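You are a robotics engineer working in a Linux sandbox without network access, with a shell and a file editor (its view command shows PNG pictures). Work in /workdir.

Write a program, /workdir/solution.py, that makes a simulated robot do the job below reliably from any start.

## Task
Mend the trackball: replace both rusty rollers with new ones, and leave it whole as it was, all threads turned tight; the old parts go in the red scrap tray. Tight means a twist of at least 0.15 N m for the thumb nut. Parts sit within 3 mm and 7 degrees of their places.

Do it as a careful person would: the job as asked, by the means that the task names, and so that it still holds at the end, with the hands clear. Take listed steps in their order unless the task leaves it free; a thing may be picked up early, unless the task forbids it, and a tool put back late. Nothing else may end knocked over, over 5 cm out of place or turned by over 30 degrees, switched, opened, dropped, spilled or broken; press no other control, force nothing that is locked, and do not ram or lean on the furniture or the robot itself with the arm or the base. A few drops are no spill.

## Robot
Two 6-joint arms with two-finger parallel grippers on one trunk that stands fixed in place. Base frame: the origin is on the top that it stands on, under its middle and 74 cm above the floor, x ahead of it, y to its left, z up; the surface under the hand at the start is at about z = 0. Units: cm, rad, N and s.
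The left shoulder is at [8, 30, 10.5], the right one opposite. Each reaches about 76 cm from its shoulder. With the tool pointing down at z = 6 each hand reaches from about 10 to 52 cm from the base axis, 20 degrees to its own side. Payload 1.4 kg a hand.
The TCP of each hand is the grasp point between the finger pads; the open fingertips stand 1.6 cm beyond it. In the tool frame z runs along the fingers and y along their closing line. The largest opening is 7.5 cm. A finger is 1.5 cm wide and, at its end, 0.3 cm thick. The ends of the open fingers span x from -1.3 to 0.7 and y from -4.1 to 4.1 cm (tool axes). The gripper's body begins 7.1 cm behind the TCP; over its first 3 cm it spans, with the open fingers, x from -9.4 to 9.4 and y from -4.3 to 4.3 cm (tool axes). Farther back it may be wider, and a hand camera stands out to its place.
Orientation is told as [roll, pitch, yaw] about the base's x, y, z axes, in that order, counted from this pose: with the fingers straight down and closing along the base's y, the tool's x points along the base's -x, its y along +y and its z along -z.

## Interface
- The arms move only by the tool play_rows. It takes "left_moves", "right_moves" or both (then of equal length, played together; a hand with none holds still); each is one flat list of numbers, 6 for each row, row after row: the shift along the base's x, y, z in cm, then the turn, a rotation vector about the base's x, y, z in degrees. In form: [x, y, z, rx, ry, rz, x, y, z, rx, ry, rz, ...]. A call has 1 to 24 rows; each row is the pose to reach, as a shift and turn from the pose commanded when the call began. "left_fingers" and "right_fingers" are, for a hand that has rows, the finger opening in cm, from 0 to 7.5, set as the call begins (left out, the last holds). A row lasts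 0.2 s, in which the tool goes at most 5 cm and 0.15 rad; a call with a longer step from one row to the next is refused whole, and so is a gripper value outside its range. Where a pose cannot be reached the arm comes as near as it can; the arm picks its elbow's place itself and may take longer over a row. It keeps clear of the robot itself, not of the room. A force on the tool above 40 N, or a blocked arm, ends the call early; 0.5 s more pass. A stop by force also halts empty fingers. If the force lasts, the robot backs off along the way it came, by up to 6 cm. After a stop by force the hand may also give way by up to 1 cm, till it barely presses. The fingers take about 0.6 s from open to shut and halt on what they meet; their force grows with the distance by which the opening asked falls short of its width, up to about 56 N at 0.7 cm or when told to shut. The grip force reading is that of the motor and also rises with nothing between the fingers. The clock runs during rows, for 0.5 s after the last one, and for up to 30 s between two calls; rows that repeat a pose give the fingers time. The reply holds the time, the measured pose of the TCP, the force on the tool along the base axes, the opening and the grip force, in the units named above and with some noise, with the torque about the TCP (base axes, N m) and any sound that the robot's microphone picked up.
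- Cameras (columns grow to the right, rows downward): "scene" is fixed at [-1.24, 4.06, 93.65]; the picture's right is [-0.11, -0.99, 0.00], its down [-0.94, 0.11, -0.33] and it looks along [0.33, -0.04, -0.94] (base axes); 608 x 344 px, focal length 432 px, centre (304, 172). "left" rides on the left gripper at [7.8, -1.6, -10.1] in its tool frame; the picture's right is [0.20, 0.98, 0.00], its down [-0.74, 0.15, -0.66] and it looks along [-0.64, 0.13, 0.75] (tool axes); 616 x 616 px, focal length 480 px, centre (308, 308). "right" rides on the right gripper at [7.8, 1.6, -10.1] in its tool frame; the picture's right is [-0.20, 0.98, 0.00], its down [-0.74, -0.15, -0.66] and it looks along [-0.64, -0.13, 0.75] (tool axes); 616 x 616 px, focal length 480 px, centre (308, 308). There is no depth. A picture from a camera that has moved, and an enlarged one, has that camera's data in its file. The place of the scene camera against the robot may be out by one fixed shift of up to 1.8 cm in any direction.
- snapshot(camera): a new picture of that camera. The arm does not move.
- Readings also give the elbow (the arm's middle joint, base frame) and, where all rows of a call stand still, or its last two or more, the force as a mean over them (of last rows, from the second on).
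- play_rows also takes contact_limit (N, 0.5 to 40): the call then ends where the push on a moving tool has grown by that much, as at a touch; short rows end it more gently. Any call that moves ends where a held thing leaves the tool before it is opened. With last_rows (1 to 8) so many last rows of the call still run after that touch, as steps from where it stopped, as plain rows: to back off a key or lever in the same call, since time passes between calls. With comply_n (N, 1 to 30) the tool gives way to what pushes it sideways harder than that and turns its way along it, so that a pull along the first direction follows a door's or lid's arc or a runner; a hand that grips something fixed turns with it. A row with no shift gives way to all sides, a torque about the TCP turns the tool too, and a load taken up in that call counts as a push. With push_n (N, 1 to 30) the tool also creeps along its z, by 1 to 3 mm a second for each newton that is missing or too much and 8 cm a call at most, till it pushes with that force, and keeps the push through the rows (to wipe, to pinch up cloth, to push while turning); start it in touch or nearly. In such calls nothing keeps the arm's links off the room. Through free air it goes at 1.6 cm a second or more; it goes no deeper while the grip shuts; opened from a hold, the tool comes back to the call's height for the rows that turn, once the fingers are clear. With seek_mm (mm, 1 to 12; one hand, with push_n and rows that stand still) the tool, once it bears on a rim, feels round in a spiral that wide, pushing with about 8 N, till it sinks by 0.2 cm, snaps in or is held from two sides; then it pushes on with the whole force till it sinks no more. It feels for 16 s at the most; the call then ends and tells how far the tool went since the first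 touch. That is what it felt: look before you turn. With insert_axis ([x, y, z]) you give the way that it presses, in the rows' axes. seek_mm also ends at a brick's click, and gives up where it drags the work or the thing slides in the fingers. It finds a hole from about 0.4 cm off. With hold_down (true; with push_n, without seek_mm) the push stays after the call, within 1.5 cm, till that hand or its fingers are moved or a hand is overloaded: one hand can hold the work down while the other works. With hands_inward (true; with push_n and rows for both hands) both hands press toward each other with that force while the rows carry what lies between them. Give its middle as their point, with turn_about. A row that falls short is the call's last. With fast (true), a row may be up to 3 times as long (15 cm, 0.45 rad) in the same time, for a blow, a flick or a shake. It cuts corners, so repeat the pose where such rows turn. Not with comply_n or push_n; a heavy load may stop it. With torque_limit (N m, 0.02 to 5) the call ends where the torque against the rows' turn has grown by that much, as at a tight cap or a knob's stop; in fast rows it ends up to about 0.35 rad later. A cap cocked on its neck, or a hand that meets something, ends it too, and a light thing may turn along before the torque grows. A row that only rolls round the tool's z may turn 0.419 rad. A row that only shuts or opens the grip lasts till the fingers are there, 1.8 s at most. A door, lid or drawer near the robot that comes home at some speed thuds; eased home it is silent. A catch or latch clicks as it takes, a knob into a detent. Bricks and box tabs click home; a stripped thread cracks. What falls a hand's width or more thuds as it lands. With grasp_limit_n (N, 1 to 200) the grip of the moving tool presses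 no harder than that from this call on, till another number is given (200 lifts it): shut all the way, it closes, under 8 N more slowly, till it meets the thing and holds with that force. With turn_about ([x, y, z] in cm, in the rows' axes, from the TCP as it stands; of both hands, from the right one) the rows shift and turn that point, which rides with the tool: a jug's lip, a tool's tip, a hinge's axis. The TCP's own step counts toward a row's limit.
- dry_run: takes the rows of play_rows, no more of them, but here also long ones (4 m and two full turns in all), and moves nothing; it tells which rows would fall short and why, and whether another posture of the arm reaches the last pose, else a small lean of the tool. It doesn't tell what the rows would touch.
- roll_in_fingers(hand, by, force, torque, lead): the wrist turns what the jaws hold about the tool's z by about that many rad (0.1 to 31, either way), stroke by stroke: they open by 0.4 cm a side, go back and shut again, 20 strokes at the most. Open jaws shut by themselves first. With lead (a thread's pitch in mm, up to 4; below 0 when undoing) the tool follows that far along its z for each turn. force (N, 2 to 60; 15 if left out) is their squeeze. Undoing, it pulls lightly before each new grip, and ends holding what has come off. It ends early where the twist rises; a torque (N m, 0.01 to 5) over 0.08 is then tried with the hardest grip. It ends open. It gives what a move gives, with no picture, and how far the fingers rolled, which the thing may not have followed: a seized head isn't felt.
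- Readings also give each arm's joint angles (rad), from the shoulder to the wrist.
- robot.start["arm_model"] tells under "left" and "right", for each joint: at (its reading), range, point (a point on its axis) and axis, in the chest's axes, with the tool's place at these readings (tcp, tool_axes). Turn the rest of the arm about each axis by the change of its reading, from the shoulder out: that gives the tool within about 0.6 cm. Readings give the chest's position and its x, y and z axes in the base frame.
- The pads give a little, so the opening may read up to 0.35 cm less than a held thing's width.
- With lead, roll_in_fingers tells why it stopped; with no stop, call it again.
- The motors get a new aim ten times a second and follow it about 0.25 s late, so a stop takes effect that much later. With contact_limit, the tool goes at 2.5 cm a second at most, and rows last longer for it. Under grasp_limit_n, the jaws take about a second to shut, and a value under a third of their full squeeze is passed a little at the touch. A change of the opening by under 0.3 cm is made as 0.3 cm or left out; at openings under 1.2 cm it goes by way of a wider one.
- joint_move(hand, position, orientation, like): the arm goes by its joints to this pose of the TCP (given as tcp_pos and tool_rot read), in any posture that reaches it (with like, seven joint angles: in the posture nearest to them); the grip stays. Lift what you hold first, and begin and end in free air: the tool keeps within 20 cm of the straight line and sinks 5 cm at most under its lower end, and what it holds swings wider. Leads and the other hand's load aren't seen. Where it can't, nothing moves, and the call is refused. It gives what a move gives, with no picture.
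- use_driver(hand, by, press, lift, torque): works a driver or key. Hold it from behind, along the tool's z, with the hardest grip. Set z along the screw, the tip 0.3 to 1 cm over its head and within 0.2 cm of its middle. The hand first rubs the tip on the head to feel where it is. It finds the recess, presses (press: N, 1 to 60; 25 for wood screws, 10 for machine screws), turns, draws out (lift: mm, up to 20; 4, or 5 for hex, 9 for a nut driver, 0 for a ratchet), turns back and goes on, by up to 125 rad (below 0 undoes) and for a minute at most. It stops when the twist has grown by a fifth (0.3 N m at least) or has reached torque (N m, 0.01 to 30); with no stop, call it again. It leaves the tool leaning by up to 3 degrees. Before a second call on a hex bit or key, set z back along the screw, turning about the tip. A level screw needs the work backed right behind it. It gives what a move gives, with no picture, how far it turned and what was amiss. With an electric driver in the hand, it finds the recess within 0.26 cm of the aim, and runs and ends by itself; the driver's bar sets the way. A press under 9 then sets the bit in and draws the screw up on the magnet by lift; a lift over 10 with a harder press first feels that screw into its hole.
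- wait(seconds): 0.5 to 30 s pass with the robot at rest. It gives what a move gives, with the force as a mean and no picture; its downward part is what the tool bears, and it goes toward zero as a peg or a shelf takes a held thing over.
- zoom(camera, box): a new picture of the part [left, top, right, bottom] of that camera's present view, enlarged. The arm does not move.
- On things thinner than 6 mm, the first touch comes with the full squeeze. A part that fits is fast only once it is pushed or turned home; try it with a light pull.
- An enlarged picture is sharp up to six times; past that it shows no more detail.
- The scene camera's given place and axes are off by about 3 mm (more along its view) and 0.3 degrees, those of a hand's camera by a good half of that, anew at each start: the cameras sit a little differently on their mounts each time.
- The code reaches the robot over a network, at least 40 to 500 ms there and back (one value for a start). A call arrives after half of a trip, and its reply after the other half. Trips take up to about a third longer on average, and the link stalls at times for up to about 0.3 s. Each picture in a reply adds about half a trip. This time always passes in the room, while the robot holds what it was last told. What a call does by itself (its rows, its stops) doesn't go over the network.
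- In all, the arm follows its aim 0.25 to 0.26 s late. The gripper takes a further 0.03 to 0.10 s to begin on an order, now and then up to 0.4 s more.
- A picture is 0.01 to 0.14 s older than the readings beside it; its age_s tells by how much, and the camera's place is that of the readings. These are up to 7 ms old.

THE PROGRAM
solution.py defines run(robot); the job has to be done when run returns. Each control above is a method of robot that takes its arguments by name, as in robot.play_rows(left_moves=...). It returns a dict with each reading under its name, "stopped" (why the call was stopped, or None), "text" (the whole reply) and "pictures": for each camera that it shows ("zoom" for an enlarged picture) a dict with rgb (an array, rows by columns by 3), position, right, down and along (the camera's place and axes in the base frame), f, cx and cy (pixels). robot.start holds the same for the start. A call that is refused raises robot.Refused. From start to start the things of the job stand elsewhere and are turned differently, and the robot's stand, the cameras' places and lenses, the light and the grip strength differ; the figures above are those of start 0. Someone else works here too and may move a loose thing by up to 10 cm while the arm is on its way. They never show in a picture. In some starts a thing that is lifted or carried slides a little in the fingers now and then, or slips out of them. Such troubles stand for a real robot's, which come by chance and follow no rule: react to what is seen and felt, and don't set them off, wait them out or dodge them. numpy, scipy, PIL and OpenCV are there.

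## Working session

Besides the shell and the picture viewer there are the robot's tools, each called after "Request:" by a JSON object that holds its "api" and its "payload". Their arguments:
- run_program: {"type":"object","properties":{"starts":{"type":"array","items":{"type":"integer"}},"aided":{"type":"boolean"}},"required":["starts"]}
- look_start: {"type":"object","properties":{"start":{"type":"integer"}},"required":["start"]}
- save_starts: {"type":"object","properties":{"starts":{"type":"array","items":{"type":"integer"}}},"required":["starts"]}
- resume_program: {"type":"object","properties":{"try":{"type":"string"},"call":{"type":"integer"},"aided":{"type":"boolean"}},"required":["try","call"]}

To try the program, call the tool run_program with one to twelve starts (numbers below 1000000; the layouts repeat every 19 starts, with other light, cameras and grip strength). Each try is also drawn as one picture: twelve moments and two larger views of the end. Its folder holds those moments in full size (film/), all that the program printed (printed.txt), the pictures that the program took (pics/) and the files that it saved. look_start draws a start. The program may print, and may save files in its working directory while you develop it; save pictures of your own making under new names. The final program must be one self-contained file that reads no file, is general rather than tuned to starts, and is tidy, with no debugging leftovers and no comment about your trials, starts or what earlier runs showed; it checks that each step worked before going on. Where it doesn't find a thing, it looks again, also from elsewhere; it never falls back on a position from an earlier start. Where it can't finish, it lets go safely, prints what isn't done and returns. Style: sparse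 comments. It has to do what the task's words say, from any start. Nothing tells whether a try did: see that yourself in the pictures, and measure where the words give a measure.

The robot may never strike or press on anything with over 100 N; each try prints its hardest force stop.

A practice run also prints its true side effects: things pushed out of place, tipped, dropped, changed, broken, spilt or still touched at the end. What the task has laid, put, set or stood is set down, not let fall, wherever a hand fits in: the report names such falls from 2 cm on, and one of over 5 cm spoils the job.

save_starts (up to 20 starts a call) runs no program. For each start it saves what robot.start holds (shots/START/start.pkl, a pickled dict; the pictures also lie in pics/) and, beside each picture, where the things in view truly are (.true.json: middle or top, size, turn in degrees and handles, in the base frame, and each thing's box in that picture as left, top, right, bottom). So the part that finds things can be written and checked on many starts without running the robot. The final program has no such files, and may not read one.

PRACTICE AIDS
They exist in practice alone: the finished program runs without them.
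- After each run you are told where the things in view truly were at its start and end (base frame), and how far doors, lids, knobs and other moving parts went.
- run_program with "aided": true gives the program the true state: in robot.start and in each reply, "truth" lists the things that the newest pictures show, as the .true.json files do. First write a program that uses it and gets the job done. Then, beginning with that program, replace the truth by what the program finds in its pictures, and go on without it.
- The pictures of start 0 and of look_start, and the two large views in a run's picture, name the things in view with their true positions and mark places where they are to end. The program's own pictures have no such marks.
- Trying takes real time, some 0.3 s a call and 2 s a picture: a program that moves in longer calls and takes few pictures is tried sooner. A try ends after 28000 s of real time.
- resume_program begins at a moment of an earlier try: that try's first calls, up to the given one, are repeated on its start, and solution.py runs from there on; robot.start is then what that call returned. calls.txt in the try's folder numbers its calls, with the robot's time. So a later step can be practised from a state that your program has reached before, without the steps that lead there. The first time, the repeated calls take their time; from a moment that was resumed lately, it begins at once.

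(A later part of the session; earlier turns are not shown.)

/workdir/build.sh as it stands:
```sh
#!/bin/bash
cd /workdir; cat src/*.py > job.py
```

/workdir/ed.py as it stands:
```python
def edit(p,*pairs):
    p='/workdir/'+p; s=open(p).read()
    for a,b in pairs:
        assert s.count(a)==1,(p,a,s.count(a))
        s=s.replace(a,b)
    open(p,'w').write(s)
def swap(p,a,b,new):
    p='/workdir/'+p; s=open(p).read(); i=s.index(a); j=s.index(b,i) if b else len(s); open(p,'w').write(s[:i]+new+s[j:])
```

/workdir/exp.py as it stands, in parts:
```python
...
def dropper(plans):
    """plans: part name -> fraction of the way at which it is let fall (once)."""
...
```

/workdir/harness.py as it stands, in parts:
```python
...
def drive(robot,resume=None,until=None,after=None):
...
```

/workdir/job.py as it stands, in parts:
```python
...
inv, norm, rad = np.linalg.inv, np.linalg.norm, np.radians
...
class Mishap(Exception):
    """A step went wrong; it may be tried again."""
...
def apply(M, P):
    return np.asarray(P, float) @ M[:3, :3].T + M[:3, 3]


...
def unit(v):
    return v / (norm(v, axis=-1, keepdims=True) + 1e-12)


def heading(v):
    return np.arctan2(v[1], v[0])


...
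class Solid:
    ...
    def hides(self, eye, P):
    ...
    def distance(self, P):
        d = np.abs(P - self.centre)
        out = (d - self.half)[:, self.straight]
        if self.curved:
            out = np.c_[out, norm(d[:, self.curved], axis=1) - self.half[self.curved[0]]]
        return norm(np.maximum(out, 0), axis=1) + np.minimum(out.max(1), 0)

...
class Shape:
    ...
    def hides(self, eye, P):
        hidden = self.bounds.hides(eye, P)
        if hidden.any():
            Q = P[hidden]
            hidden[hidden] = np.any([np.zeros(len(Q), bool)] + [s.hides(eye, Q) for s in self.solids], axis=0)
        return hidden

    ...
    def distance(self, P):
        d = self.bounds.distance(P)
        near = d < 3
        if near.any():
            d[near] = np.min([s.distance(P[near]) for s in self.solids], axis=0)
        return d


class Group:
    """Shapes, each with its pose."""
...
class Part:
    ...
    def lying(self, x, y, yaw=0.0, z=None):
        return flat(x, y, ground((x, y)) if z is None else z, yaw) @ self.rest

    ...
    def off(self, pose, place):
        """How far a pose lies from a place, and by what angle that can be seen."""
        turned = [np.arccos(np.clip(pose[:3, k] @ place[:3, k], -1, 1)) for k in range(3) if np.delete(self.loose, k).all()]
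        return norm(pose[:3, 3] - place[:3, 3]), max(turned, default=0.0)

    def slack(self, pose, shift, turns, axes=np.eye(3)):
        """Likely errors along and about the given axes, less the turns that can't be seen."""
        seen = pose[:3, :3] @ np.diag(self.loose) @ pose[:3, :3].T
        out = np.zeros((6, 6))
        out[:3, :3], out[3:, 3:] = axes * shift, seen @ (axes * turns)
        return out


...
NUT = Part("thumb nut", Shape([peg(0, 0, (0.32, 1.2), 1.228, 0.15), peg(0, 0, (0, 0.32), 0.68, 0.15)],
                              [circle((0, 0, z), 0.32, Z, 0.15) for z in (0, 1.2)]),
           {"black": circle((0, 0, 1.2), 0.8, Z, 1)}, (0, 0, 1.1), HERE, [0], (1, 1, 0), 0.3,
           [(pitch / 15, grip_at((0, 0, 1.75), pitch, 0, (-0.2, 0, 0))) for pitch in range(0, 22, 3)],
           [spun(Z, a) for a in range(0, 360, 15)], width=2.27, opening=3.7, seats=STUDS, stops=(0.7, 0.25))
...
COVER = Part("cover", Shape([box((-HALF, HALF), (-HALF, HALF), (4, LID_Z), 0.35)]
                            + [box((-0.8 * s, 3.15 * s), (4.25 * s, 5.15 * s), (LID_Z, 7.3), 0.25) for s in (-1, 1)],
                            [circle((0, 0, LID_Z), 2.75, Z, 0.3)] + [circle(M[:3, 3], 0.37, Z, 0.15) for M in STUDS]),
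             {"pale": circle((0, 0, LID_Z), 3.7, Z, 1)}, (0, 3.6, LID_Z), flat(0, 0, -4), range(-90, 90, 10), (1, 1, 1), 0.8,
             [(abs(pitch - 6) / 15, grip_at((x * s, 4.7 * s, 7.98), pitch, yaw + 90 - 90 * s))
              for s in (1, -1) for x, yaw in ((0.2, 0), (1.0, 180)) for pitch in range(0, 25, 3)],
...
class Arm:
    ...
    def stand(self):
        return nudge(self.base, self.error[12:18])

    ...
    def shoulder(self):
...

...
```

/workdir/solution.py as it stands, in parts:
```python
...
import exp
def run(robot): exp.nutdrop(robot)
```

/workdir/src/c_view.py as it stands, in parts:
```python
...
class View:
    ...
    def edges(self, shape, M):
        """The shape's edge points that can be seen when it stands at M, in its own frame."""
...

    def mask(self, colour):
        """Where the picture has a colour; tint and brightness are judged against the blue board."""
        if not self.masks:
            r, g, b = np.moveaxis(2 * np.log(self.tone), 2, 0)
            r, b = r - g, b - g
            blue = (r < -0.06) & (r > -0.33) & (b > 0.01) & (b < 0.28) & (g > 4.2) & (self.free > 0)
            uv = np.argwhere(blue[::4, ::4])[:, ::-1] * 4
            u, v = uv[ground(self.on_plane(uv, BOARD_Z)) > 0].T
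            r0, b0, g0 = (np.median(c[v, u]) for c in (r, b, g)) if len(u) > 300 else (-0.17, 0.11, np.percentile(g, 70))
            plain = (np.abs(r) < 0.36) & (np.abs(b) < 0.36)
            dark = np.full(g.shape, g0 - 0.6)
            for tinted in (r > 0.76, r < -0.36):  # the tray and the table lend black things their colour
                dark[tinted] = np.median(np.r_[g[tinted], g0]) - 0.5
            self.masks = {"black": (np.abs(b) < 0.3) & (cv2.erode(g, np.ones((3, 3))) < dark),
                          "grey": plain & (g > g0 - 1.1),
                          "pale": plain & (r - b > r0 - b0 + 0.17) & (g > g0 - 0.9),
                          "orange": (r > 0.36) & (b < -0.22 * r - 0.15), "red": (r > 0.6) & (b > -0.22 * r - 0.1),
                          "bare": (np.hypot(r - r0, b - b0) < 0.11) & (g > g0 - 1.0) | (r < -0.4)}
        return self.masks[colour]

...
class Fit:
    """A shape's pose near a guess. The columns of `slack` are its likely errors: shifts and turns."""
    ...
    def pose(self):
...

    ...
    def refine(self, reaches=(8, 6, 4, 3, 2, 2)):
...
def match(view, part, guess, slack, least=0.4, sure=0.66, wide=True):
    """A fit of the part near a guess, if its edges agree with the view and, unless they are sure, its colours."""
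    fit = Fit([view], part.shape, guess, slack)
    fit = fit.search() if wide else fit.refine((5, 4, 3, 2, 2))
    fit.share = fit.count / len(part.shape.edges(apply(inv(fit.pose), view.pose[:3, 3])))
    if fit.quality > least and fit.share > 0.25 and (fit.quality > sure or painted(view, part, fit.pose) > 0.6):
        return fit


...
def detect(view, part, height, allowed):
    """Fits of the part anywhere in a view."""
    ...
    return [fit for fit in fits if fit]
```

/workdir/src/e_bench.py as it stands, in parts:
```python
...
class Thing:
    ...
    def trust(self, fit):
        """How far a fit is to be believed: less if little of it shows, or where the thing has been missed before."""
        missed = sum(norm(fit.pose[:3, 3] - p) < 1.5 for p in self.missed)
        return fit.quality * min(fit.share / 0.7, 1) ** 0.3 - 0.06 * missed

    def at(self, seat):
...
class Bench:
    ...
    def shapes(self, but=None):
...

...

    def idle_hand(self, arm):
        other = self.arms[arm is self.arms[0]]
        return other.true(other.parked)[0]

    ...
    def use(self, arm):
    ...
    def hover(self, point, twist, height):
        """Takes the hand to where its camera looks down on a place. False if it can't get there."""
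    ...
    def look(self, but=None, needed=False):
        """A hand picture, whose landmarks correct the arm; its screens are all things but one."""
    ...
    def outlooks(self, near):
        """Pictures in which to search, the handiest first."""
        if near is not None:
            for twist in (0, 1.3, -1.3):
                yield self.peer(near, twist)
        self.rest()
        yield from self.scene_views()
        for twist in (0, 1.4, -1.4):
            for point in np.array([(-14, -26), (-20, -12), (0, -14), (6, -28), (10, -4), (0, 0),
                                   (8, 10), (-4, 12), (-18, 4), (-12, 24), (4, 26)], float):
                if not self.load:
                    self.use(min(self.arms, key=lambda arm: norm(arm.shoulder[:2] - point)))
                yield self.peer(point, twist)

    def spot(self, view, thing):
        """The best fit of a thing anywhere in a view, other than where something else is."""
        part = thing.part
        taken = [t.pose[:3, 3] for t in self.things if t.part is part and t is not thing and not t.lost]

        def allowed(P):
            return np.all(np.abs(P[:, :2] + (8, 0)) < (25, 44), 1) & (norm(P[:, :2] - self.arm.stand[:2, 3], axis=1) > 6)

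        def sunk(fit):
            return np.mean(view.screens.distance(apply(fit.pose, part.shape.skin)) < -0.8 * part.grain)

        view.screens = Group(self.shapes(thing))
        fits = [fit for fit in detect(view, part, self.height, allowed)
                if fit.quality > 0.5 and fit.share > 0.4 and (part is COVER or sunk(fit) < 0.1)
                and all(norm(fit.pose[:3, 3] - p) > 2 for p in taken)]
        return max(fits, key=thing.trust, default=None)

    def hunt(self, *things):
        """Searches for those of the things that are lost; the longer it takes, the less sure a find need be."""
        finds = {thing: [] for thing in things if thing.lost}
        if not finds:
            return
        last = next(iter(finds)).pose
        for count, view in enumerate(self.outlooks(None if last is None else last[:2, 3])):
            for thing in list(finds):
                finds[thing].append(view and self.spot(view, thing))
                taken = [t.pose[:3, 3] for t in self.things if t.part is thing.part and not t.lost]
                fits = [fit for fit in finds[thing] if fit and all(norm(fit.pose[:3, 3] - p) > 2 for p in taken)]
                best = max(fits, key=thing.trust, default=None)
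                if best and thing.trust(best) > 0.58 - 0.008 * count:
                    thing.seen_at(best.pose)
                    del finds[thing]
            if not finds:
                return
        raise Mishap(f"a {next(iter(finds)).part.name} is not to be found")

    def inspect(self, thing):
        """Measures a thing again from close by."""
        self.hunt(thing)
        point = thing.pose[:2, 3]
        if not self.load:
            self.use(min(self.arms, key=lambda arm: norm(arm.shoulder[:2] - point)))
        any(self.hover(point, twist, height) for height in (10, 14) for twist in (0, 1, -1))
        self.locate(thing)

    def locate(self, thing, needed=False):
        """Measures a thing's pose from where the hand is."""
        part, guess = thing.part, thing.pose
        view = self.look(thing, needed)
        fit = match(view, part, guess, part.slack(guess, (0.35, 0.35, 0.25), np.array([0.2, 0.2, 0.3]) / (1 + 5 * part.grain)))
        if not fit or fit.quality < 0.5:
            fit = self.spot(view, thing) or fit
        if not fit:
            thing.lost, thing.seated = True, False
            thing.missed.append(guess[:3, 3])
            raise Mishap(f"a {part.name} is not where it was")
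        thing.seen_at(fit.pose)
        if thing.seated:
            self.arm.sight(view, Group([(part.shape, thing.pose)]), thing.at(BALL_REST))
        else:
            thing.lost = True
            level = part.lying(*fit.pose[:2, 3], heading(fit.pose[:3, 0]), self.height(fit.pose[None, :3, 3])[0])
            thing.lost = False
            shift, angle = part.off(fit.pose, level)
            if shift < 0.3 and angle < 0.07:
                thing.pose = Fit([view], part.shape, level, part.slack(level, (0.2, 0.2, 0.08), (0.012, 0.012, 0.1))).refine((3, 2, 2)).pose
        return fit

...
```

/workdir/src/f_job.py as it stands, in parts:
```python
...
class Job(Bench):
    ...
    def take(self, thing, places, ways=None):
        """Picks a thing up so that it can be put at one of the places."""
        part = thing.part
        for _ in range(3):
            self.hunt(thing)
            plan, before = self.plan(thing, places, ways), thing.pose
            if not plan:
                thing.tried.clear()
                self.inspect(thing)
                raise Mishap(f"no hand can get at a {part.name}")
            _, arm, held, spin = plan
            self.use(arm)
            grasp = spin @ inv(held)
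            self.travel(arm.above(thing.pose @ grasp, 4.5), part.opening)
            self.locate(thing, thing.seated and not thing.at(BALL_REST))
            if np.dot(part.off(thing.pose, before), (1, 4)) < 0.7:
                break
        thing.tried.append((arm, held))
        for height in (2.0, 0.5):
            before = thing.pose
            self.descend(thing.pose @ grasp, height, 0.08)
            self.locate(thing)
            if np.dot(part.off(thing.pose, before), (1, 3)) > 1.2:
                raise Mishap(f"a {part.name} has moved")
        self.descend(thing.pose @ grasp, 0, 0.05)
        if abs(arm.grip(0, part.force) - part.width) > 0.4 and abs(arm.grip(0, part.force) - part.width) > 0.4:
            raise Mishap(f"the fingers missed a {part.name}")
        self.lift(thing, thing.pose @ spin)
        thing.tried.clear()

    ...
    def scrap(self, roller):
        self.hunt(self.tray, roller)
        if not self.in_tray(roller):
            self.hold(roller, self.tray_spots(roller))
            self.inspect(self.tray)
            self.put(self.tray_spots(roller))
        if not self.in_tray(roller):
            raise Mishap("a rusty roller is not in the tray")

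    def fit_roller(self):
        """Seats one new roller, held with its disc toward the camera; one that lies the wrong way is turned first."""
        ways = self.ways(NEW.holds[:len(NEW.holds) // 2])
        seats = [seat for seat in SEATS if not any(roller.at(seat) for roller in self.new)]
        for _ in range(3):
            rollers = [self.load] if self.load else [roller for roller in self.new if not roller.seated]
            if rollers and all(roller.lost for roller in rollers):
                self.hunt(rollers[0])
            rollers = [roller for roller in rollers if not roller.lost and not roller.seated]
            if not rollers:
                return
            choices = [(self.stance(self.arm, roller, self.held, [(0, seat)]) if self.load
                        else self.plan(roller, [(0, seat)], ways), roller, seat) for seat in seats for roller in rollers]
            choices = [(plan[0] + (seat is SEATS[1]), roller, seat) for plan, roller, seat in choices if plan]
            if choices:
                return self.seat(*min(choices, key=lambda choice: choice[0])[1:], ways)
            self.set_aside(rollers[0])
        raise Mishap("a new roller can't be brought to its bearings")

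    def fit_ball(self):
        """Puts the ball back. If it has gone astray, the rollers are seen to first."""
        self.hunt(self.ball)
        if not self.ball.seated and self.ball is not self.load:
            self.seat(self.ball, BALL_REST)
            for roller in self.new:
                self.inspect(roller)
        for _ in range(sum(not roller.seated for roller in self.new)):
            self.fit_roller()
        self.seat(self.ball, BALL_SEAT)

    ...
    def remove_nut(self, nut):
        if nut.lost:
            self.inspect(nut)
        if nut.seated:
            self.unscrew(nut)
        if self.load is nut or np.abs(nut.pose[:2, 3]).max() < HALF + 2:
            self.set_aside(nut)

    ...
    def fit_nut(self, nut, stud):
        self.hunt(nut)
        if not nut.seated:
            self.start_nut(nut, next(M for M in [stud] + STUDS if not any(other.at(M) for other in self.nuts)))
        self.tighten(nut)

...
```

View /workdir/v/a.png

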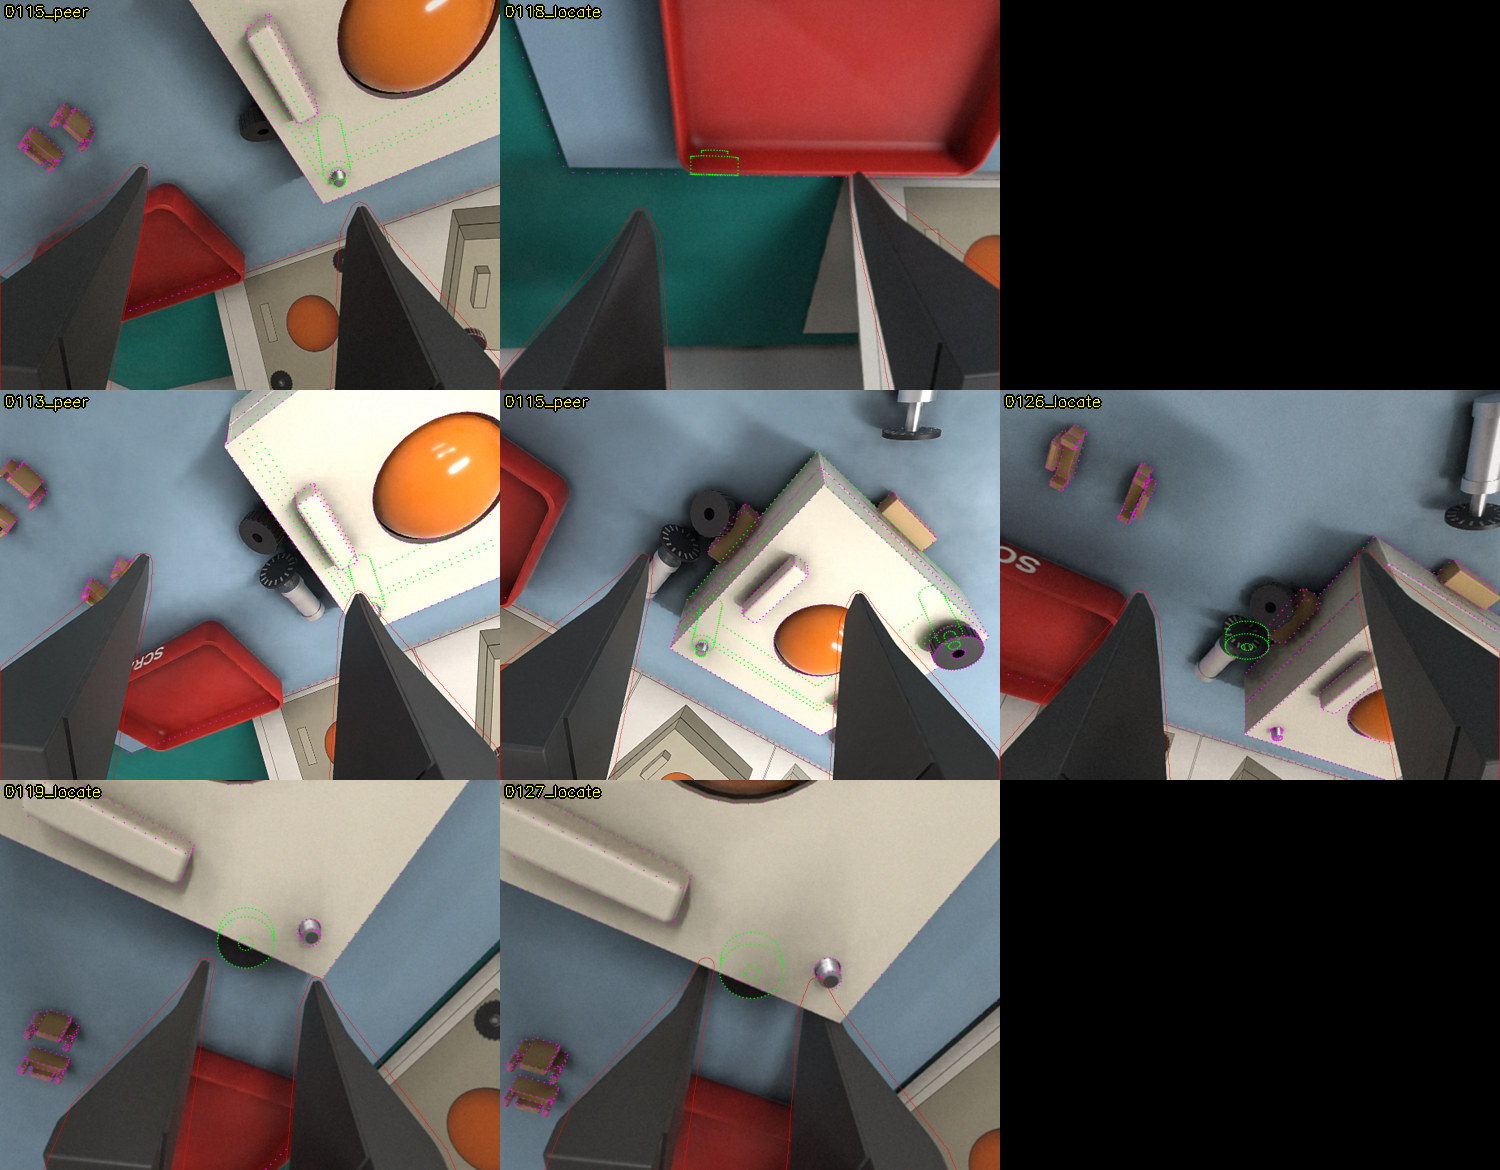

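```bash
cd /workdir && cat > /tmp/e2.py <<'E'
import sys; sys.path.insert(0,'/workdir')
from ed import edit
edit('src/e_bench.py',
('''        """How far a fit is to be believed: less if little of it shows, or where the thing has been missed before."""
        missed = sum(norm(fit.pose[:3, 3] - p) < 1.5 for p in self.missed)
        return fit.quality * min(fit.share / 0.7, 1) ** 0.3 - 0.06 * missed
''','''        """How far a fit is to be believed: less if little of it shows, if it is tipped, or where it was missed."""
        missed = sum(norm(fit.pose[:3, 3] - p) < 1.5 for p in self.missed)
        tipped = self.part.off(fit.pose, self.part.lying(0, 0, heading(fit.pose[:3, 0])))[1]
        return fit.quality * min(fit.share / 0.7, 1) ** 0.3 - 0.06 * missed - 0.25 * max(tipped - 0.3, 0)

    def near(self, pose, within):
        return np.dot(self.part.off(self.pose, pose), (1, 3.5)) < within

    def miss(self):
        self.lost, self.seated = True, False
        self.missed.append(self.pose[:3, 3])
        raise Mishap(f"a {self.part.name} is not where it was")
'''),
('''        part = thing.part
        taken = [t.pose[:3, 3] for t in self.things if t.part is part and t is not thing and not t.lost]

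        def allowed(P):
            return np.all(np.abs(P[:, :2] + (8, 0)) < (25, 44), 1) & (norm(P[:, :2] - self.arm.stand[:2, 3], axis=1) > 6)

        def sunk(fit):
            return np.mean(view.screens.distance(apply(fit.pose, part.shape.skin)) < -0.8 * part.grain)

        view.screens = Group(self.shapes(thing))
        fits = [fit for fit in detect(view, part, self.height, allowed)
                if fit.quality > 0.5 and fit.share > 0.4 and (part is COVER or sunk(fit) < 0.1)
                and all(norm(fit.pose[:3, 3] - p) > 2 for p in taken)]
        return max(fits, key=thing.trust, default=None)
''','''        part, eye = thing.part, view.pose[:3, 3]
        discs = [apply(t.pose, t.part.key) - eye for t in self.new + self.rusty if part is NUT and not t.lost]

        def allowed(P):
            off_trunk = norm(P[:, :2] - self.arm.stand[:2, 3], axis=1) > 6
            return np.all(np.abs(P[:, :2] + (8, 0)) < (25, 44), 1) & off_trunk

        def stands_alone(fit):
            sunk = np.mean(view.screens.distance(apply(fit.pose, part.shape.skin)) < -0.8 * part.grain)
            ray = unit(apply(fit.pose, part.key) - eye)  # a roller's disc looks much like a nut
            return (part is COVER or sunk < 0.1) and all(norm(np.cross(ray, disc)) > 1 for disc in discs)

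        view.screens = Group(self.shapes(thing))
        fits = detect(view, part, self.height, allowed)
        return self.likeliest(thing, [fit for fit in fits if fit.quality > 0.5 and fit.share > 0.4 and stands_alone(fit)])

    def likeliest(self, thing, fits):
        twins = [t.pose[:3, 3] for t in self.things if t.part is thing.part and t is not thing and not t.lost]
        fits = [fit for fit in fits if fit and all(norm(fit.pose[:3, 3] - p) > 2 for p in twins)]
        return max(fits, key=thing.trust, default=None)
'''),
('''                taken = [t.pose[:3, 3] for t in self.things if t.part is thing.part and not t.lost]
                fits = [fit for fit in finds[thing] if fit and all(norm(fit.pose[:3, 3] - p) > 2 for p in taken)]
                best = max(fits, key=thing.trust, default=None)
''','''                best = self.likeliest(thing, finds[thing])
'''),
('''        """Measures a thing again from close by."""
        self.hunt(thing)
        point = thing.pose[:2, 3]
        if not self.load:
            self.use(min(self.arms, key=lambda arm: norm(arm.shoulder[:2] - point)))
        any(self.hover(point, twist, height) for height in (10, 14) for twist in (0, 1, -1))
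        self.locate(thing)

    def locate(self, thing, needed=False):
        """Measures a thing's pose from where the hand is."""
        part, guess = thing.part, thing.pose
        view = self.look(thing, needed)
        fit = match(view, part, guess, part.slack(guess, (0.35, 0.35, 0.25), np.array([0.2, 0.2, 0.3]) / (1 + 5 * part.grain)))
        if not fit or fit.quality < 0.5:
            fit = self.spot(view, thing) or fit
        if not fit:
            thing.lost, thing.seated = True, False
            thing.missed.append(guess[:3, 3])
            raise Mishap(f"a {part.name} is not where it was")
''','''        """Measures a thing from close by, and from other sides till two measures agree."""
        self.hunt(thing)
        if not self.load:
            self.use(self.nearest(thing.pose[:2, 3]))
        for height, twist in ((10, 0), (10, 1), (10, -1), (14, 0), (14, 1), (14, -1)):
            before = thing.pose
            if self.hover(before[:2, 3], twist, height) and self.locate(thing) and thing.near(before, 1.6):
                return
        if not self.locate(thing) or not thing.near(before, 1.6):
            thing.miss()

    def locate(self, thing, needed=False):
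        """Measures a thing's pose from where the hand is. None if it is hidden from there."""
        part, guess = thing.part, thing.pose
        view = self.look(thing, needed)
        turns = np.array([0.2, 0.2, 0.3]) / (1 + 5 * part.grain)
        fit = match(view, part, guess, part.slack(guess, (0.35, 0.35, 0.25), turns))
        if not fit and view.shown(part.shape, guess) < 0.35:
            return None
        if not fit or fit.quality < 0.5:
            fit = self.spot(view, thing) or fit
        if not fit:
            thing.miss()
'''),
('''                thing.pose = Fit([view], part.shape, level, part.slack(level, (0.2, 0.2, 0.08), (0.012, 0.012, 0.1))).refine((3, 2, 2)).pose
''','''                slack = part.slack(level, (0.2, 0.2, 0.08), (0.012, 0.012, 0.1))
                thing.pose = Fit([view], part.shape, level, slack).refine((3, 2, 2)).pose
'''),
('''                    self.use(min(self.arms, key=lambda arm: norm(arm.shoulder[:2] - point)))
''','''                    self.use(self.nearest(point))
'''),
('''    def idle_hand(self, arm):
''','''    def nearest(self, point):
        return min(self.arms, key=lambda arm: norm(arm.shoulder[:2] - point))

    def idle_hand(self, arm):
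'''))
edit('src/c_view.py',
('''    def mask(self, colour):
''','''    def shown(self, shape, M):
        """The share of a shape's edges that nothing else hides."""
        return len(self.edges(shape, M)) / len(shape.edges(apply(inv(M), self.pose[:3, 3])))

    def mask(self, colour):
'''),
('''    fit.share = fit.count / len(part.shape.edges(apply(inv(fit.pose), view.pose[:3, 3])))
''','''    fit.share = view.shown(part.shape, fit.pose)
'''))
edit('src/f_job.py',
('''        for _ in range(3):
            self.hunt(thing)
            plan,''','''        for _ in range(3):
            if thing.lost:
                self.inspect(thing)
            plan,'''),
('''            if np.dot(part.off(thing.pose, before), (1, 4)) < 0.7:
''','''            if thing.near(before, 0.7):
'''),
('''            if np.dot(part.off(thing.pose, before), (1, 3)) > 1.2:
''','''            if not thing.near(before, 1.25):
'''))
E
python /tmp/e2.py && ./build.sh && python -c "import job"; grep -h "locate" runs/03[345]_start*/trace.txt | awk '{print $3,$4,$5}' | sed 's/.* //' | grep / | awk -F/ '{print $2}' | sort -n | awk '{a[NR]=$1} END{print NR,a[1],a[5],a[20],a[50],a[int(NR/2)]}'; for f in runs/03[45]_start*/trace.txt; do awk '/STEP 3/{f=1} /STEP 6/{f=0} f' $f | grep locate | cut -c1-90; done | awk 'NR%3!=1 || NR<10' | head -40
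```

```text
1070 0.49 0.56 0.68 0.70 1.00
#29   locate scrap tray 0.64/0.73 [0.05 -0.09 0.03 -0.4 0.2 0.1] (-14.08 -27.14 1.43 y132)
#31   locate new roller 0.65/0.96 [0.04 0.17 0.21 -0.6 -0.5 -0.6] (-2.22 -26.68 2.37 y125)
#34   locate new roller 0.72/0.98 [0.04 0.00 0.04 -0.1 0.4 0.3] (-10.84 11.51 2.38 y-175) 
#25   locate scrap tray 0.68/0.76 [-0.39 -0.04 -0.22 -0.0 4.8 -0.1] (8.34 -23.00 1.44 y90)
#28   locate new roller 0.77/1.00 [-0.01 0.01 0.04 0.3 0.4 0.5] (-12.03 -1.11 2.37 y-28)  
#30   locate new roller 0.71/1.00 [-0.01 -0.05 0.10 -1.5 -0.4 -0.0] (-9.88 6.26 2.38 y-74)
#25   locate scrap tray 0.74/0.73 [0.23 -0.07 -0.28 -0.5 0.5 -0.0] (8.65 -22.98 1.39 y90) 
#28   locate new roller 0.74/0.98 [-0.14 -0.12 0.41 0.6 1.6 0.3] (-14.41 -1.27 2.04 y157) 
#31   locate new roller 0.75/1.00 [-0.06 -0.08 0.11 -5.2 3.7 -1.2] (-19.88 -19.33 0.97 y53
#27   locate new roller 0.61/0.99 [-0.03 0.16 0.06 1.9 1.7 -0.1] (-15.66 -13.59 1.75 y-48)
#30   locate new roller 0.71/1.00 [0.00 -0.01 -0.13 -0.5 0.1 -0.0] (-5.65 10.93 2.37 y-100
#27   locate new roller 0.66/1.00 [-0.01 0.03 0.09 -0.3 -0.5 -0.3] (-5.31 -30.02 2.39 y-25
#29   locate new roller 0.62/1.00 [-0.10 0.20 0.25 0.3 -0.4 0.2] (-15.74 -15.76 1.88 y44) 
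#27   locate new roller 0.62/0.99 [0.05 0.36 0.45 1.4 -2.0 1.3] (-16.28 -14.42 1.37 y41)  
#29   locate new roller 0.74/0.99 [0.08 0.48 -0.08 1.0 4.4 0.7] (-12.72 -25.40 2.37 y166) 
#28   locate new roller 0.71/0.99 [0.15 -0.06 -0.09 0.3 -0.4 1.0] (-5.34 -16.36 2.36 y-128
#30   locate new roller 0.69/0.97 [-0.00 0.35 0.33 0.9 -0.2 -0.2] (-14.02 -20.91 2.35 y80)
#29   locate new roller 0.72/1.00 [-0.06 0.08 0.06 -0.2 0.3 0.1] (-19.25 1.07 1.00 y34)  c
#31   locate new roller 0.72/0.97 [0.04 -0.01 -0.12 1.0 1.6 0.6] (1.01 11.36 2.34 y147)  c
#31   locate new roller 0.71/0.95 [0.06 0.37 0.30 0.1 -0.0 -0.9] (-4.54 -26.11 2.36 y139) 
#33   locate new roller 0.65/0.99 [-0.09 -0.21 0.23 -1.3 -4.6 -5.5] (-15.95 -4.73 1.86 y-2
#29   locate new roller 0.66/1.00 [0.02 0.01 -0.01 0.4 -0.5 0.6] (-12.12 -5.92 2.38 y-138)
#32   locate new roller 0.63/1.00 [0.01 -0.02 0.12 0.0 0.2 0.1] (5.12 -9.24 2.41 y-0)  cas
#27   locate new roller 0.72/1.00 [0.06 -0.01 -0.12 -0.0 -0.2 0.1] (0.39 -10.59 2.37 y176)
#30   locate new roller 0.66/0.99 [-0.03 -0.11 0.13 -0.0 -0.0 -0.1] (-12.94 -0.86 2.04 y-1
#27   locate new roller 0.57/0.96 [0.02 0.16 0.14 -1.1 -0.2 0.8] (3.54 -11.78 2.37 y-86)  
#29   locate new roller 0.64/0.98 [-0.05 -0.03 0.08 -0.4 -0.2 0.8] (10.47 -2.18 2.36 y-68)
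#33   locate new roller 0.69/1.00 [-0.05 0.34 0.03 -6.3 -1.8 -1.1] (-6.89 -21.73 2.38 y104
#36   locate new roller 0.69/0.98 [-0.01 -0.08 0.08 -0.1 -0.2 0.0] (-11.86 6.40 2.37 y-37)
#28   locate new roller 0.68/1.00 [0.02 0.04 -0.09 -0.4 -0.1 -0.5] (-9.87 6.28 2.38 y-74) 
#30   locate new roller 0.67/0.99 [-0.01 0.01 -0.02 0.2 0.4 0.3] (-12.03 -1.10 2.37 y-28) 
#28   locate new roller 0.69/0.98 [0.37 -0.26 0.22 0.8 -0.6 0.3] (-12.61 -0.72 2.36 y50)  
#31   locate new roller 0.64/0.56 [0.26 -0.33 -0.06 0.2 -0.1 1.1] (-12.27 -28.15 2.39 y39)
#27   locate new roller 0.73/0.98 [0.04 0.00 0.06 -2.0 1.8 -0.6] (-6.55 -17.18 2.37 y47)  
#30   locate new roller 0.63/0.99 [0.02 -0.14 0.23 -0.8 1.7 3.0] (-13.32 4.37 1.98 y21)  c
#28   locate new roller 0.67/1.00 [-0.03 -0.02 -0.15 -1.2 -2.3 1.5] (-14.54 -1.10 2.34 y15
#31   locate new roller 0.74/1.00 [-0.11 0.04 -0.05 -3.1 2.7 3.3] (-19.80 -19.31 0.98 y53)
#27   locate new roller 0.61/0.99 [0.10 -0.06 -0.01 -0.3 -0.3 -0.4] (-2.23 -26.70 2.37 y12
#30   locate new roller 0.71/0.97 [-0.02 -0.00 0.06 -0.1 0.5 0.6] (-10.84 11.50 2.37 y-175
#30   locate new roller 0.69/0.96 [-0.05 0.03 0.06 0.7 2.9 -1.0] (-13.05 -7.27 2.37 y169) 
```

```bash
cd /workdir && cat > /tmp/e3.py <<'E'
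import sys; sys.path.insert(0,'/workdir')
from ed import edit
edit('src/e_bench.py',
('''    def inspect(self, thing):
''','''    def find(self, *things):
        for thing in things:
            if thing.lost:
                self.inspect(thing)

    def inspect(self, thing):
'''))
edit('src/f_job.py',
('''            if thing.lost:
                self.inspect(thing)
            plan,''','''            self.find(thing)
            plan,'''),
('''        if nut.lost:
            self.inspect(nut)
''','''        self.find(nut)
'''),
('self.hunt(self.tray, roller)','self.find(self.tray, roller)'),
('self.hunt(rollers[0])','self.find(rollers[0])'),
('self.hunt(self.ball)','self.find(self.ball)'),
('self.hunt(nut)','self.find(nut)'))
E
python /tmp/e3.py && ./build.sh && grep -n "hunt" job.py; grep -n "DROP\|MISHAP" runs/040_start{39,48,55,53,45}/trace.txt | head -20; cat >> exp.py <<'E'
def nutdrop_full(robot):
    rng=np.random.default_rng(int(abs(robot.start['left_tcp_pos'][0]*1e3+robot.start['right_tcp_pos'][2]*1e5)))
    f=rng.uniform(0.15,0.9); dropper({'thumb nut':f})
    drive(robot)
E
sed -i 's/exp.nutdrop(robot)/exp.nutdrop_full(robot)/' solution.py; cat solution.py; python -c "import exp"
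```

```text
1229:    def hunt(self, *things):
1253:        self.hunt(thing)
1757:        yield "finding the tray and the new rollers", self.hunt, self.tray, *self.new
runs/040_start39/trace.txt:82:#106 DROP at (4.59 -8.49 9.94 y125 l2)
runs/040_start39/trace.txt:83:#108 MISHAP Mishap: the arm was stopped on its way
runs/040_start39/trace.txt:99:#127 MISHAP Mishap: a thumb nut is not where it was
runs/040_start39/trace.txt:115:#143 MISHAP Mishap: a thumb nut is not where it was
runs/040_start39/trace.txt:131:#159 MISHAP Mishap: a thumb nut is not where it was
runs/040_start39/trace.txt:152:#179 MISHAP Mishap: no hand can get at a thumb nut
runs/040_start39/trace.txt:160:#189 MISHAP Mishap: a thumb nut is not where it was
runs/040_start48/trace.txt:85:#107 DROP at (2.08 -8.54 9.57 y21 l5)
runs/040_start48/trace.txt:86:#109 MISHAP Mishap: the arm was stopped on its way
runs/040_start55/trace.txt:84:#105 DROP at (-0.40 -8.91 8.85 y18 l5)
runs/040_start55/trace.txt:85:#107 MISHAP Mishap: the arm was stopped on its way
runs/040_start53/trace.txt:88:#103 DROP at (2.32 -6.90 10.63 y39 l0)
runs/040_start53/trace.txt:89:#105 MISHAP Mishap: the arm was stopped on its way
runs/040_start53/trace.txt:101:#114 MISHAP Mishap: a thumb nut is not where it was
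runs/040_start45/trace.txt:103:#113 DROP at (2.94 -6.51 11.21 y48 l1)
runs/040_start45/trace.txt:104:#115 MISHAP Mishap: the arm was stopped on its way
import sys; sys.path.insert(0,"/workdir")
from harness import *
import exp
def run(robot): exp.nutdrop_full(robot)
```

Request:
{"api": "run_program", "payload": {"starts": [39,45,48,52,53,54,55], "aided": true}}

```text
start 39: the program ran to its end; ended at 994 s after 751 calls; force stops 0; side effects: none; picture: runs/041_start39/film.png
truly, at the start (base frame, cm): new roller middle [21.3, -19.5, 2.5], turned -147.0 degrees; new roller middle [19.0, 0.2, 2.4], turned -11.0 degrees; ball middle [31.3, 7.6, 4.9], turned -90.0 degrees; trackball cover middle [31.3, 7.6, 5.7], turned -90.0 degrees; thumb nut middle [26.3, 12.6, 6.9], turned -90.0 degrees; thumb nut middle [36.3, 2.6, 6.9], turned -90.0 degrees; red scrap tray top [39.8, -15.4, 1.8], turned 90.0 degrees; scrap tray middle [39.8, -15.4, 2.7], turned -90.0 degrees; trackball base middle [31.3, 7.6, 4.2], turned -90.0 degrees; trackball project board middle [31.3, 7.6, 1.6], turned -90.0 degrees; trackball leaflet middle [57.1, 9.7, 13.3], turned -90.0 degrees; patch lead middle [20.5, 57.5, 0.3]; phono plug middle [29.8, 66.5, 0.6], turned -90.0 degrees; patch lead middle [20.5, 64.4, 0.3]
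truly, at the end (base frame, cm): new roller middle [34.7, 6.8, 3.6], turned -91.0 degrees; ball middle [31.3, 7.6, 4.9], turned -91.0 degrees; trackball cover middle [31.3, 7.5, 5.7], turned -90.0 degrees; thumb nut middle [26.4, 12.6, 6.9], turned 52.0 degrees; thumb nut middle [36.3, 2.5, 6.9], turned -178.0 degrees; rusty roller middle [40.2, -17.9, 2.9], turned 177.0 degrees; rusty roller middle [39.8, -12.7, 2.9], turned 179.0 degrees; red scrap tray top [39.8, -15.4, 1.8], turned 90.0 degrees; scrap tray middle [39.8, -15.4, 2.7], turned -90.0 degrees; trackball base middle [31.3, 7.6, 4.2], turned -90.0 degrees; trackball project board middle [31.3, 7.6, 1.6], turned -90.0 degrees; trackball leaflet middle [57.1, 9.7, 13.3], turned -90.0 degrees
#104 Mishap: the arm was stopped on its way
end step 19 calls 751 sim 994 wall 1605 cpu 115

start 45: the program ran to its end; ended at 1012 s after 704 calls; force stops 0; side effects: none; picture: runs/041_start45/film.png
truly, at the start (base frame, cm): new roller middle [18.7, 6.8, 2.4], turned 152.0 degrees; new roller middle [21.2, 14.5, 2.4], turned 106.0 degrees; ball middle [31.3, 7.6, 4.9], turned -90.0 degrees; trackball cover middle [31.3, 7.6, 5.7], turned -90.0 degrees; thumb nut middle [26.3, 12.6, 6.9], turned -90.0 degrees; thumb nut middle [36.3, 2.6, 6.9], turned -90.0 degrees; red scrap tray top [39.8, -15.4, 1.8], turned 90.0 degrees; scrap tray middle [39.8, -15.4, 2.7], turned -90.0 degrees; trackball base middle [31.3, 7.6, 4.2], turned -90.0 degrees; trackball project board middle [31.3, 7.6, 1.6], turned -90.0 degrees; trackball leaflet middle [57.2, 6.4, 13.3], turned -89.0 degrees
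truly, at the end (base frame, cm): new roller middle [34.7, 7.0, 3.6], turned -89.0 degrees; new roller middle [30.6, 11.0, 3.6], turned -179.0 degrees; ball middle [31.3, 7.7, 4.9], turned -89.0 degrees; trackball cover middle [31.4, 7.7, 5.7], turned -89.0 degrees; thumb nut middle [26.3, 12.6, 6.9], turned 64.0 degrees; thumb nut middle [36.4, 2.7, 6.9], turned 119.0 degrees; rusty roller middle [39.7, -18.5, 2.9], turned -180.0 degrees; rusty roller middle [39.9, -12.3, 2.9], turned 178.0 degrees; red scrap tray top [39.8, -15.4, 1.8], turned 90.0 degrees; scrap tray middle [39.8, -15.4, 2.7], turned -90.0 degrees; trackball base middle [31.3, 7.6, 4.2], turned -90.0 degrees; trackball project board middle [31.3, 7.6, 1.6], turned -90.0 degrees
#118 Mishap: the arm was stopped on its way
end step 19 calls 704 sim 1012 wall 1626 cpu 121

start 48: the program ran to its end; ended at 1188 s after 704 calls; force stops 0; side effects: none; picture: runs/041_start48/film.png
truly, at the start (base frame, cm): new roller middle [22.5, 6.1, 2.3], turned -23.0 degrees; new roller middle [16.0, -12.2, 1.1], turned -127.0 degrees; ball middle [36.3, 7.6, 4.9], turned -90.0 degrees; trackball cover middle [36.3, 7.6, 5.7], turned -90.0 degrees; thumb nut middle [31.3, 12.6, 6.9], turned -90.0 degrees; thumb nut middle [41.3, 2.6, 6.9], turned -90.0 degrees; red scrap tray top [44.8, -15.4, 1.8], turned 90.0 degrees; scrap tray middle [44.8, -15.4, 2.7], turned -90.0 degrees; trackball base middle [36.3, 7.6, 4.2], turned -90.0 degrees; trackball project board middle [36.3, 7.6, 1.6], turned -90.0 degrees; trackball leaflet middle [61.3, 7.6, 13.3], turned -90.0 degrees; patch lead middle [25.5, 57.5, 0.3]; phono plug middle [34.8, 62.3, 0.6], turned -90.0 degrees; phono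 plug middle [34.8, 66.5, 0.6], turned -90.0 degrees; patch lead middle [25.5, 64.4, 0.3]
truly, at the end (base frame, cm): ball middle [36.3, 7.6, 4.9], turned -45.0 degrees; trackball cover middle [36.4, 7.5, 5.7], turned -91.0 degrees; thumb nut middle [31.4, 12.7, 6.9], turned 80.0 degrees; thumb nut middle [41.2, 2.5, 6.9], turned -83.0 degrees; rusty roller middle [44.8, -18.5, 2.9], turned -180.0 degrees; rusty roller middle [45.0, -12.8, 2.9], turned 180.0 degrees; red scrap tray top [44.8, -15.4, 1.8], turned 90.0 degrees; patch lead middle [25.5, 57.5, 0.3]; monitor plug middle [35.1, 55.3, 0.6], turned -90.0 degrees; monitor plug middle [35.1, 59.5, 0.6], turned -90.0 degrees; phono plug middle [34.8, 62.3, 0.6], turned -90.0 degrees; patch lead middle [25.5, 64.4, 0.3]; scrap tray middle [44.8, -15.4, 2.7], turned -90.0 degrees; phono plug middle [34.8, 66.5, 0.6], turned -90.0 degrees; trackball base middle [36.3, 7.6, 4.2], turned -91.0 degrees; trackball project board middle [36.3, 7.6, 1.6], turned -90.0 degrees
#104 Mishap: the arm was stopped on its way
end step 19 calls 704 sim 1188 wall 1767 cpu 108

start 52: the program ran to its end; ended at 1060 s after 687 calls; force stops 0; side effects: none; picture: runs/041_start52/film.png
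truly, at the start (base frame, cm): new roller middle [22.1, -14.0, 2.4], turned -101.0 degrees; new roller middle [31.3, -8.2, 2.4], turned 51.0 degrees; ball middle [36.3, 7.6, 4.9], turned -90.0 degrees; trackball cover middle [36.3, 7.6, 5.7], turned -90.0 degrees; thumb nut middle [31.3, 12.6, 6.9], turned -90.0 degrees; thumb nut middle [41.3, 2.6, 6.9], turned -90.0 degrees; red scrap tray top [44.8, -15.4, 1.8], turned 90.0 degrees; scrap tray middle [44.8, -15.4, 2.7], turned -90.0 degrees; trackball base middle [36.3, 7.6, 4.2], turned -90.0 degrees; trackball project board middle [36.3, 7.6, 1.6], turned -90.0 degrees; monitor plug middle [35.1, 55.3, 0.6], turned -90.0 degrees; monitor plug middle [35.1, 59.5, 0.6], turned -90.0 degrees; trackball leaflet middle [62.1, 5.2, 13.3], turned -89.0 degrees; patch lead middle [25.5, 57.5, 0.3]; phono plug middle [34.8, 62.3, 0.6], turned -90.0 degrees; phono plug middle [34.8, 66.5, 0.6], turned -90.0 degrees
truly, at the end (base frame, cm): ball middle [36.3, 7.7, 4.9], turned -73.0 degrees; trackball cover middle [36.3, 7.6, 5.7], turned -90.0 degrees; thumb nut middle [31.3, 12.6, 6.9], turned 104.0 degrees; thumb nut middle [45.4, -0.7, 2.5], turned -3.0 degrees; rusty roller middle [44.8, -17.8, 2.9], turned 176.0 degrees; rusty roller middle [44.8, -12.6, 2.9], turned 179.0 degrees; red scrap tray top [44.8, -15.4, 1.8], turned 90.0 degrees; patch lead middle [25.5, 64.4, 0.3]; scrap tray middle [44.8, -15.4, 2.7], turned -90.0 degrees; trackball base middle [36.3, 7.6, 4.2], turned -90.0 degrees; trackball project board middle [36.3, 7.6, 1.6], turned -90.0 degrees
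#137 Mishap: the arm was stopped on its way
#156 Mishap: a thumb nut is not where it was
#651 Mishap: no hand can get at a thumb nut
#656 Mishap: no hand can get at a thumb nut
#661 Mishap: no hand can get at a thumb nut
#666 Mishap: no hand can get at a thumb nut
#671 Mishap: no hand can get at a thumb nut
#676 Mishap: no hand can get at a thumb nut
#681 Mishap: no hand can get at a thumb nut
#686 Mishap: no hand can get at a thumb nut
GAVE UP turning the nuts on tight
end step 17 calls 687 sim 1060 wall 1549 cpu 119

start 53: the program ran to its end; ended at 5563 s after 2505 calls; force stops 0; side effects: track nut1 is still touched; picture: runs/041_start53/film.png
truly, at the start (base frame, cm): new roller middle [32.9, 18.6, 2.4], turned -33.0 degrees; new roller middle [11.6, 8.2, 1.1], turned -146.0 degrees; ball middle [31.3, 7.6, 4.9], turned -90.0 degrees; trackball cover middle [31.3, 7.6, 5.7], turned -90.0 degrees; thumb nut middle [26.3, 12.6, 6.9], turned -90.0 degrees; thumb nut middle [36.3, 2.6, 6.9], turned -90.0 degrees; red scrap tray top [39.8, -15.4, 1.8], turned 90.0 degrees; scrap tray middle [39.8, -15.4, 2.7], turned -90.0 degrees; trackball base middle [31.3, 7.6, 4.2], turned -90.0 degrees; trackball project board middle [31.3, 7.6, 1.6], turned -90.0 degrees; trackball leaflet middle [56.9, 8.9, 13.3], turned -90.0 degrees; monitor plug middle [30.1, 55.3, 0.6], turned -90.0 degrees; monitor plug middle [30.1, 59.5, 0.6], turned -90.0 degrees; patch lead middle [20.5, 57.5, 0.3]; phono plug middle [29.8, 62.3, 0.6], turned -90.0 degrees; phono plug middle [29.8, 66.5, 0.6], turned -90.0 degrees
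truly, at the end (base frame, cm): new roller middle [30.5, 11.0, 3.6], turned -180.0 degrees; ball middle [31.3, 7.7, 4.9], turned -92.0 degrees; trackball cover middle [31.2, 7.8, 5.7], turned -90.0 degrees; thumb nut middle [26.2, 12.7, 6.9], turned 73.0 degrees; thumb nut middle [25.6, 39.7, 13.9], turned -94.0 degrees; rusty roller middle [39.7, -18.6, 2.9], turned -180.0 degrees; rusty roller middle [39.8, -12.6, 2.9], turned -180.0 degrees; red scrap tray top [39.8, -15.4, 1.8], turned 90.0 degrees; monitor plug middle [30.1, 55.3, 0.6], turned -90.0 degrees; patch lead middle [20.5, 57.5, 0.3]; monitor plug middle [30.1, 59.5, 0.6], turned -90.0 degrees; scrap tray middle [39.8, -15.4, 2.7], turned -90.0 degrees; phono plug middle [29.8, 62.3, 0.6], turned -90.0 degrees; patch lead middle [20.5, 64.4, 0.3]; phono plug middle [29.8, 66.5, 0.6], turned -90.0 degrees; trackball base middle [31.2, 7.7, 4.2], turned -90.0 degrees
#109 Mishap: the arm was stopped on its way
#735 Mishap: a nut does not catch its thread
#869 Mishap: a nut does not catch its thread
#1151 Mishap: a nut does not run down its thread
#1427 Mishap: a nut does not run down its thread
#1700 Mishap: a nut does not run down its thread
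#1968 Mishap: a nut does not run down its thread
#2237 Mishap: a nut does not run down its thread
#2503 Mishap: a nut does not run down its thread
GAVE UP turning the nuts on tight
end step 17 calls 2505 sim 5563 wall 10739 cpu 212

start 54: the program ran to its end; ended at 1327 s after 791 calls; force stops 0; side effects: none; picture: runs/041_start54/film.png
truly, at the start (base frame, cm): new roller middle [19.8, -6.8, 1.8], turned 150.0 degrees; new roller middle [32.2, -28.9, 2.4], turned -41.0 degrees; ball middle [36.3, -2.4, 4.9], turned -90.0 degrees; trackball cover middle [36.3, -2.4, 5.7], turned -90.0 degrees; thumb nut middle [31.3, 2.6, 6.9], turned -90.0 degrees; thumb nut middle [41.3, -7.4, 6.9], turned -90.0 degrees; red scrap tray top [43.9, -24.8, 1.8], turned -77.0 degrees; scrap tray middle [43.9, -24.8, 2.7], turned 103.0 degrees; monitor plug middle [35.1, 45.3, 0.6], turned -90.0 degrees; monitor plug middle [35.1, 49.5, 0.6], turned -90.0 degrees; patch lead middle [25.5, 47.5, 0.3]; phono plug middle [34.8, 52.3, 0.6], turned -90.0 degrees; trackball base middle [36.3, -2.4, 4.2], turned -90.0 degrees; trackball project board middle [36.3, -2.4, 1.6], turned -90.0 degrees; phono plug middle [34.8, 56.5, 0.6], turned -90.0 degrees; patch lead middle [25.5, 54.4, 0.3]
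truly, at the end (base frame, cm): ball middle [36.3, -2.4, 4.9], turned -91.0 degrees; trackball cover middle [36.3, -2.5, 5.7], turned -91.0 degrees; thumb nut middle [31.3, 2.6, 6.9], turned 57.0 degrees; thumb nut middle [41.2, -7.5, 6.9], turned -110.0 degrees; rusty roller middle [43.2, -22.1, 2.9], turned -167.0 degrees; rusty roller middle [44.2, -27.6, 2.9], turned -169.0 degrees; red scrap tray top [43.9, -24.8, 1.8], turned -77.0 degrees; patch lead middle [25.5, 47.5, 0.3]; patch lead middle [25.5, 54.4, 0.3]; phono plug middle [34.8, 52.3, 0.6], turned -90.0 degrees; phono plug middle [34.8, 56.5, 0.6], turned -90.0 degrees; scrap tray middle [43.9, -24.8, 2.7], turned 103.0 degrees; trackball base middle [36.3, -2.4, 4.2], turned -91.0 degrees; trackball project board middle [36.3, -2.4, 1.6], turned -90.0 degrees
#112 Mishap: the arm was stopped on its way
end step 19 calls 791 sim 1327 wall 2055 cpu 122

start 55: the program ran to its end; ended at 625 s after 419 calls; force stops 0; side effects: none; picture: runs/041_start55/film.png
truly, at the start (base frame, cm): new roller middle [24.7, 2.1, 2.4], turned 42.0 degrees; new roller middle [40.7, -1.6, 2.4], turned 180.0 degrees; ball middle [36.3, 7.6, 4.9], turned -90.0 degrees; trackball cover middle [36.3, 7.6, 5.7], turned -90.0 degrees; thumb nut middle [31.3, 12.6, 6.9], turned -90.0 degrees; thumb nut middle [41.3, 2.6, 6.9], turned -90.0 degrees; red scrap tray top [44.8, -15.4, 1.8], turned 90.0 degrees; scrap tray middle [44.8, -15.4, 2.7], turned -90.0 degrees; trackball base middle [36.3, 7.6, 4.2], turned -90.0 degrees; trackball project board middle [36.3, 7.6, 1.6], turned -90.0 degrees; monitor plug middle [35.1, 55.3, 0.6], turned -90.0 degrees; trackball leaflet middle [61.3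, 7.6, 13.3], turned -90.0 degrees; monitor plug middle [35.1, 59.5, 0.6], turned -90.0 degrees; patch lead middle [25.5, 57.5, 0.3]; phono plug middle [34.8, 62.3, 0.6], turned -90.0 degrees; phono plug middle [34.8, 66.5, 0.6], turned -90.0 degrees
truly, at the end (base frame, cm): new roller middle [35.6, 10.9, 3.6], turned 180.0 degrees; new roller middle [35.1, -8.3, 2.5], turned 125.0 degrees; ball middle [45.3, 21.6, 4.7], turned -60.0 degrees; trackball cover middle [34.2, 23.7, 3.1], turned -90.0 degrees; thumb nut middle [24.3, 11.6, 2.0], turned 144.0 degrees; thumb nut middle [34.3, -4.5, 2.0], turned 146.0 degrees; rusty roller middle [44.8, -17.6, 2.9], turned 175.0 degrees; rusty roller middle [45.0, -13.0, 2.9], turned -178.0 degrees; red scrap tray top [44.8, -15.4, 1.8], turned 90.0 degrees; patch lead middle [25.5, 57.5, 0.3]; phono plug middle [34.8, 62.3, 0.6], turned -90.0 degrees; patch lead middle [25.5, 64.4, 0.3]; scrap tray middle [44.8, -15.4, 2.7], turned -90.0 degrees; phono plug middle [34.8, 66.5, 0.6], turned -90.0 degrees; trackball base middle [36.3, 7.6, 4.2], turned -90.0 degrees; trackball project board middle [36.3, 7.6, 1.6], turned -90.0 degrees
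#104 Mishap: the arm was stopped on its way
#312 Mishap: a rusty roller is not properly in the hand
#352 Mishap: a new roller is not where it was
#397 Mishap: no hand can get at a new roller
#400 Mishap: no hand can get at a new roller
#403 Mishap: no hand can get at a new roller
#406 Mishap: no hand can get at a new roller
#409 Mishap: no hand can get at a new roller
#412 Mishap: no hand can get at a new roller
#415 Mishap: no hand can get at a new roller
#418 Mishap: no hand can get at a new roller
GAVE UP fitting the new rollers
end step 13 calls 419 sim 625 wall 929 cpu 108
```

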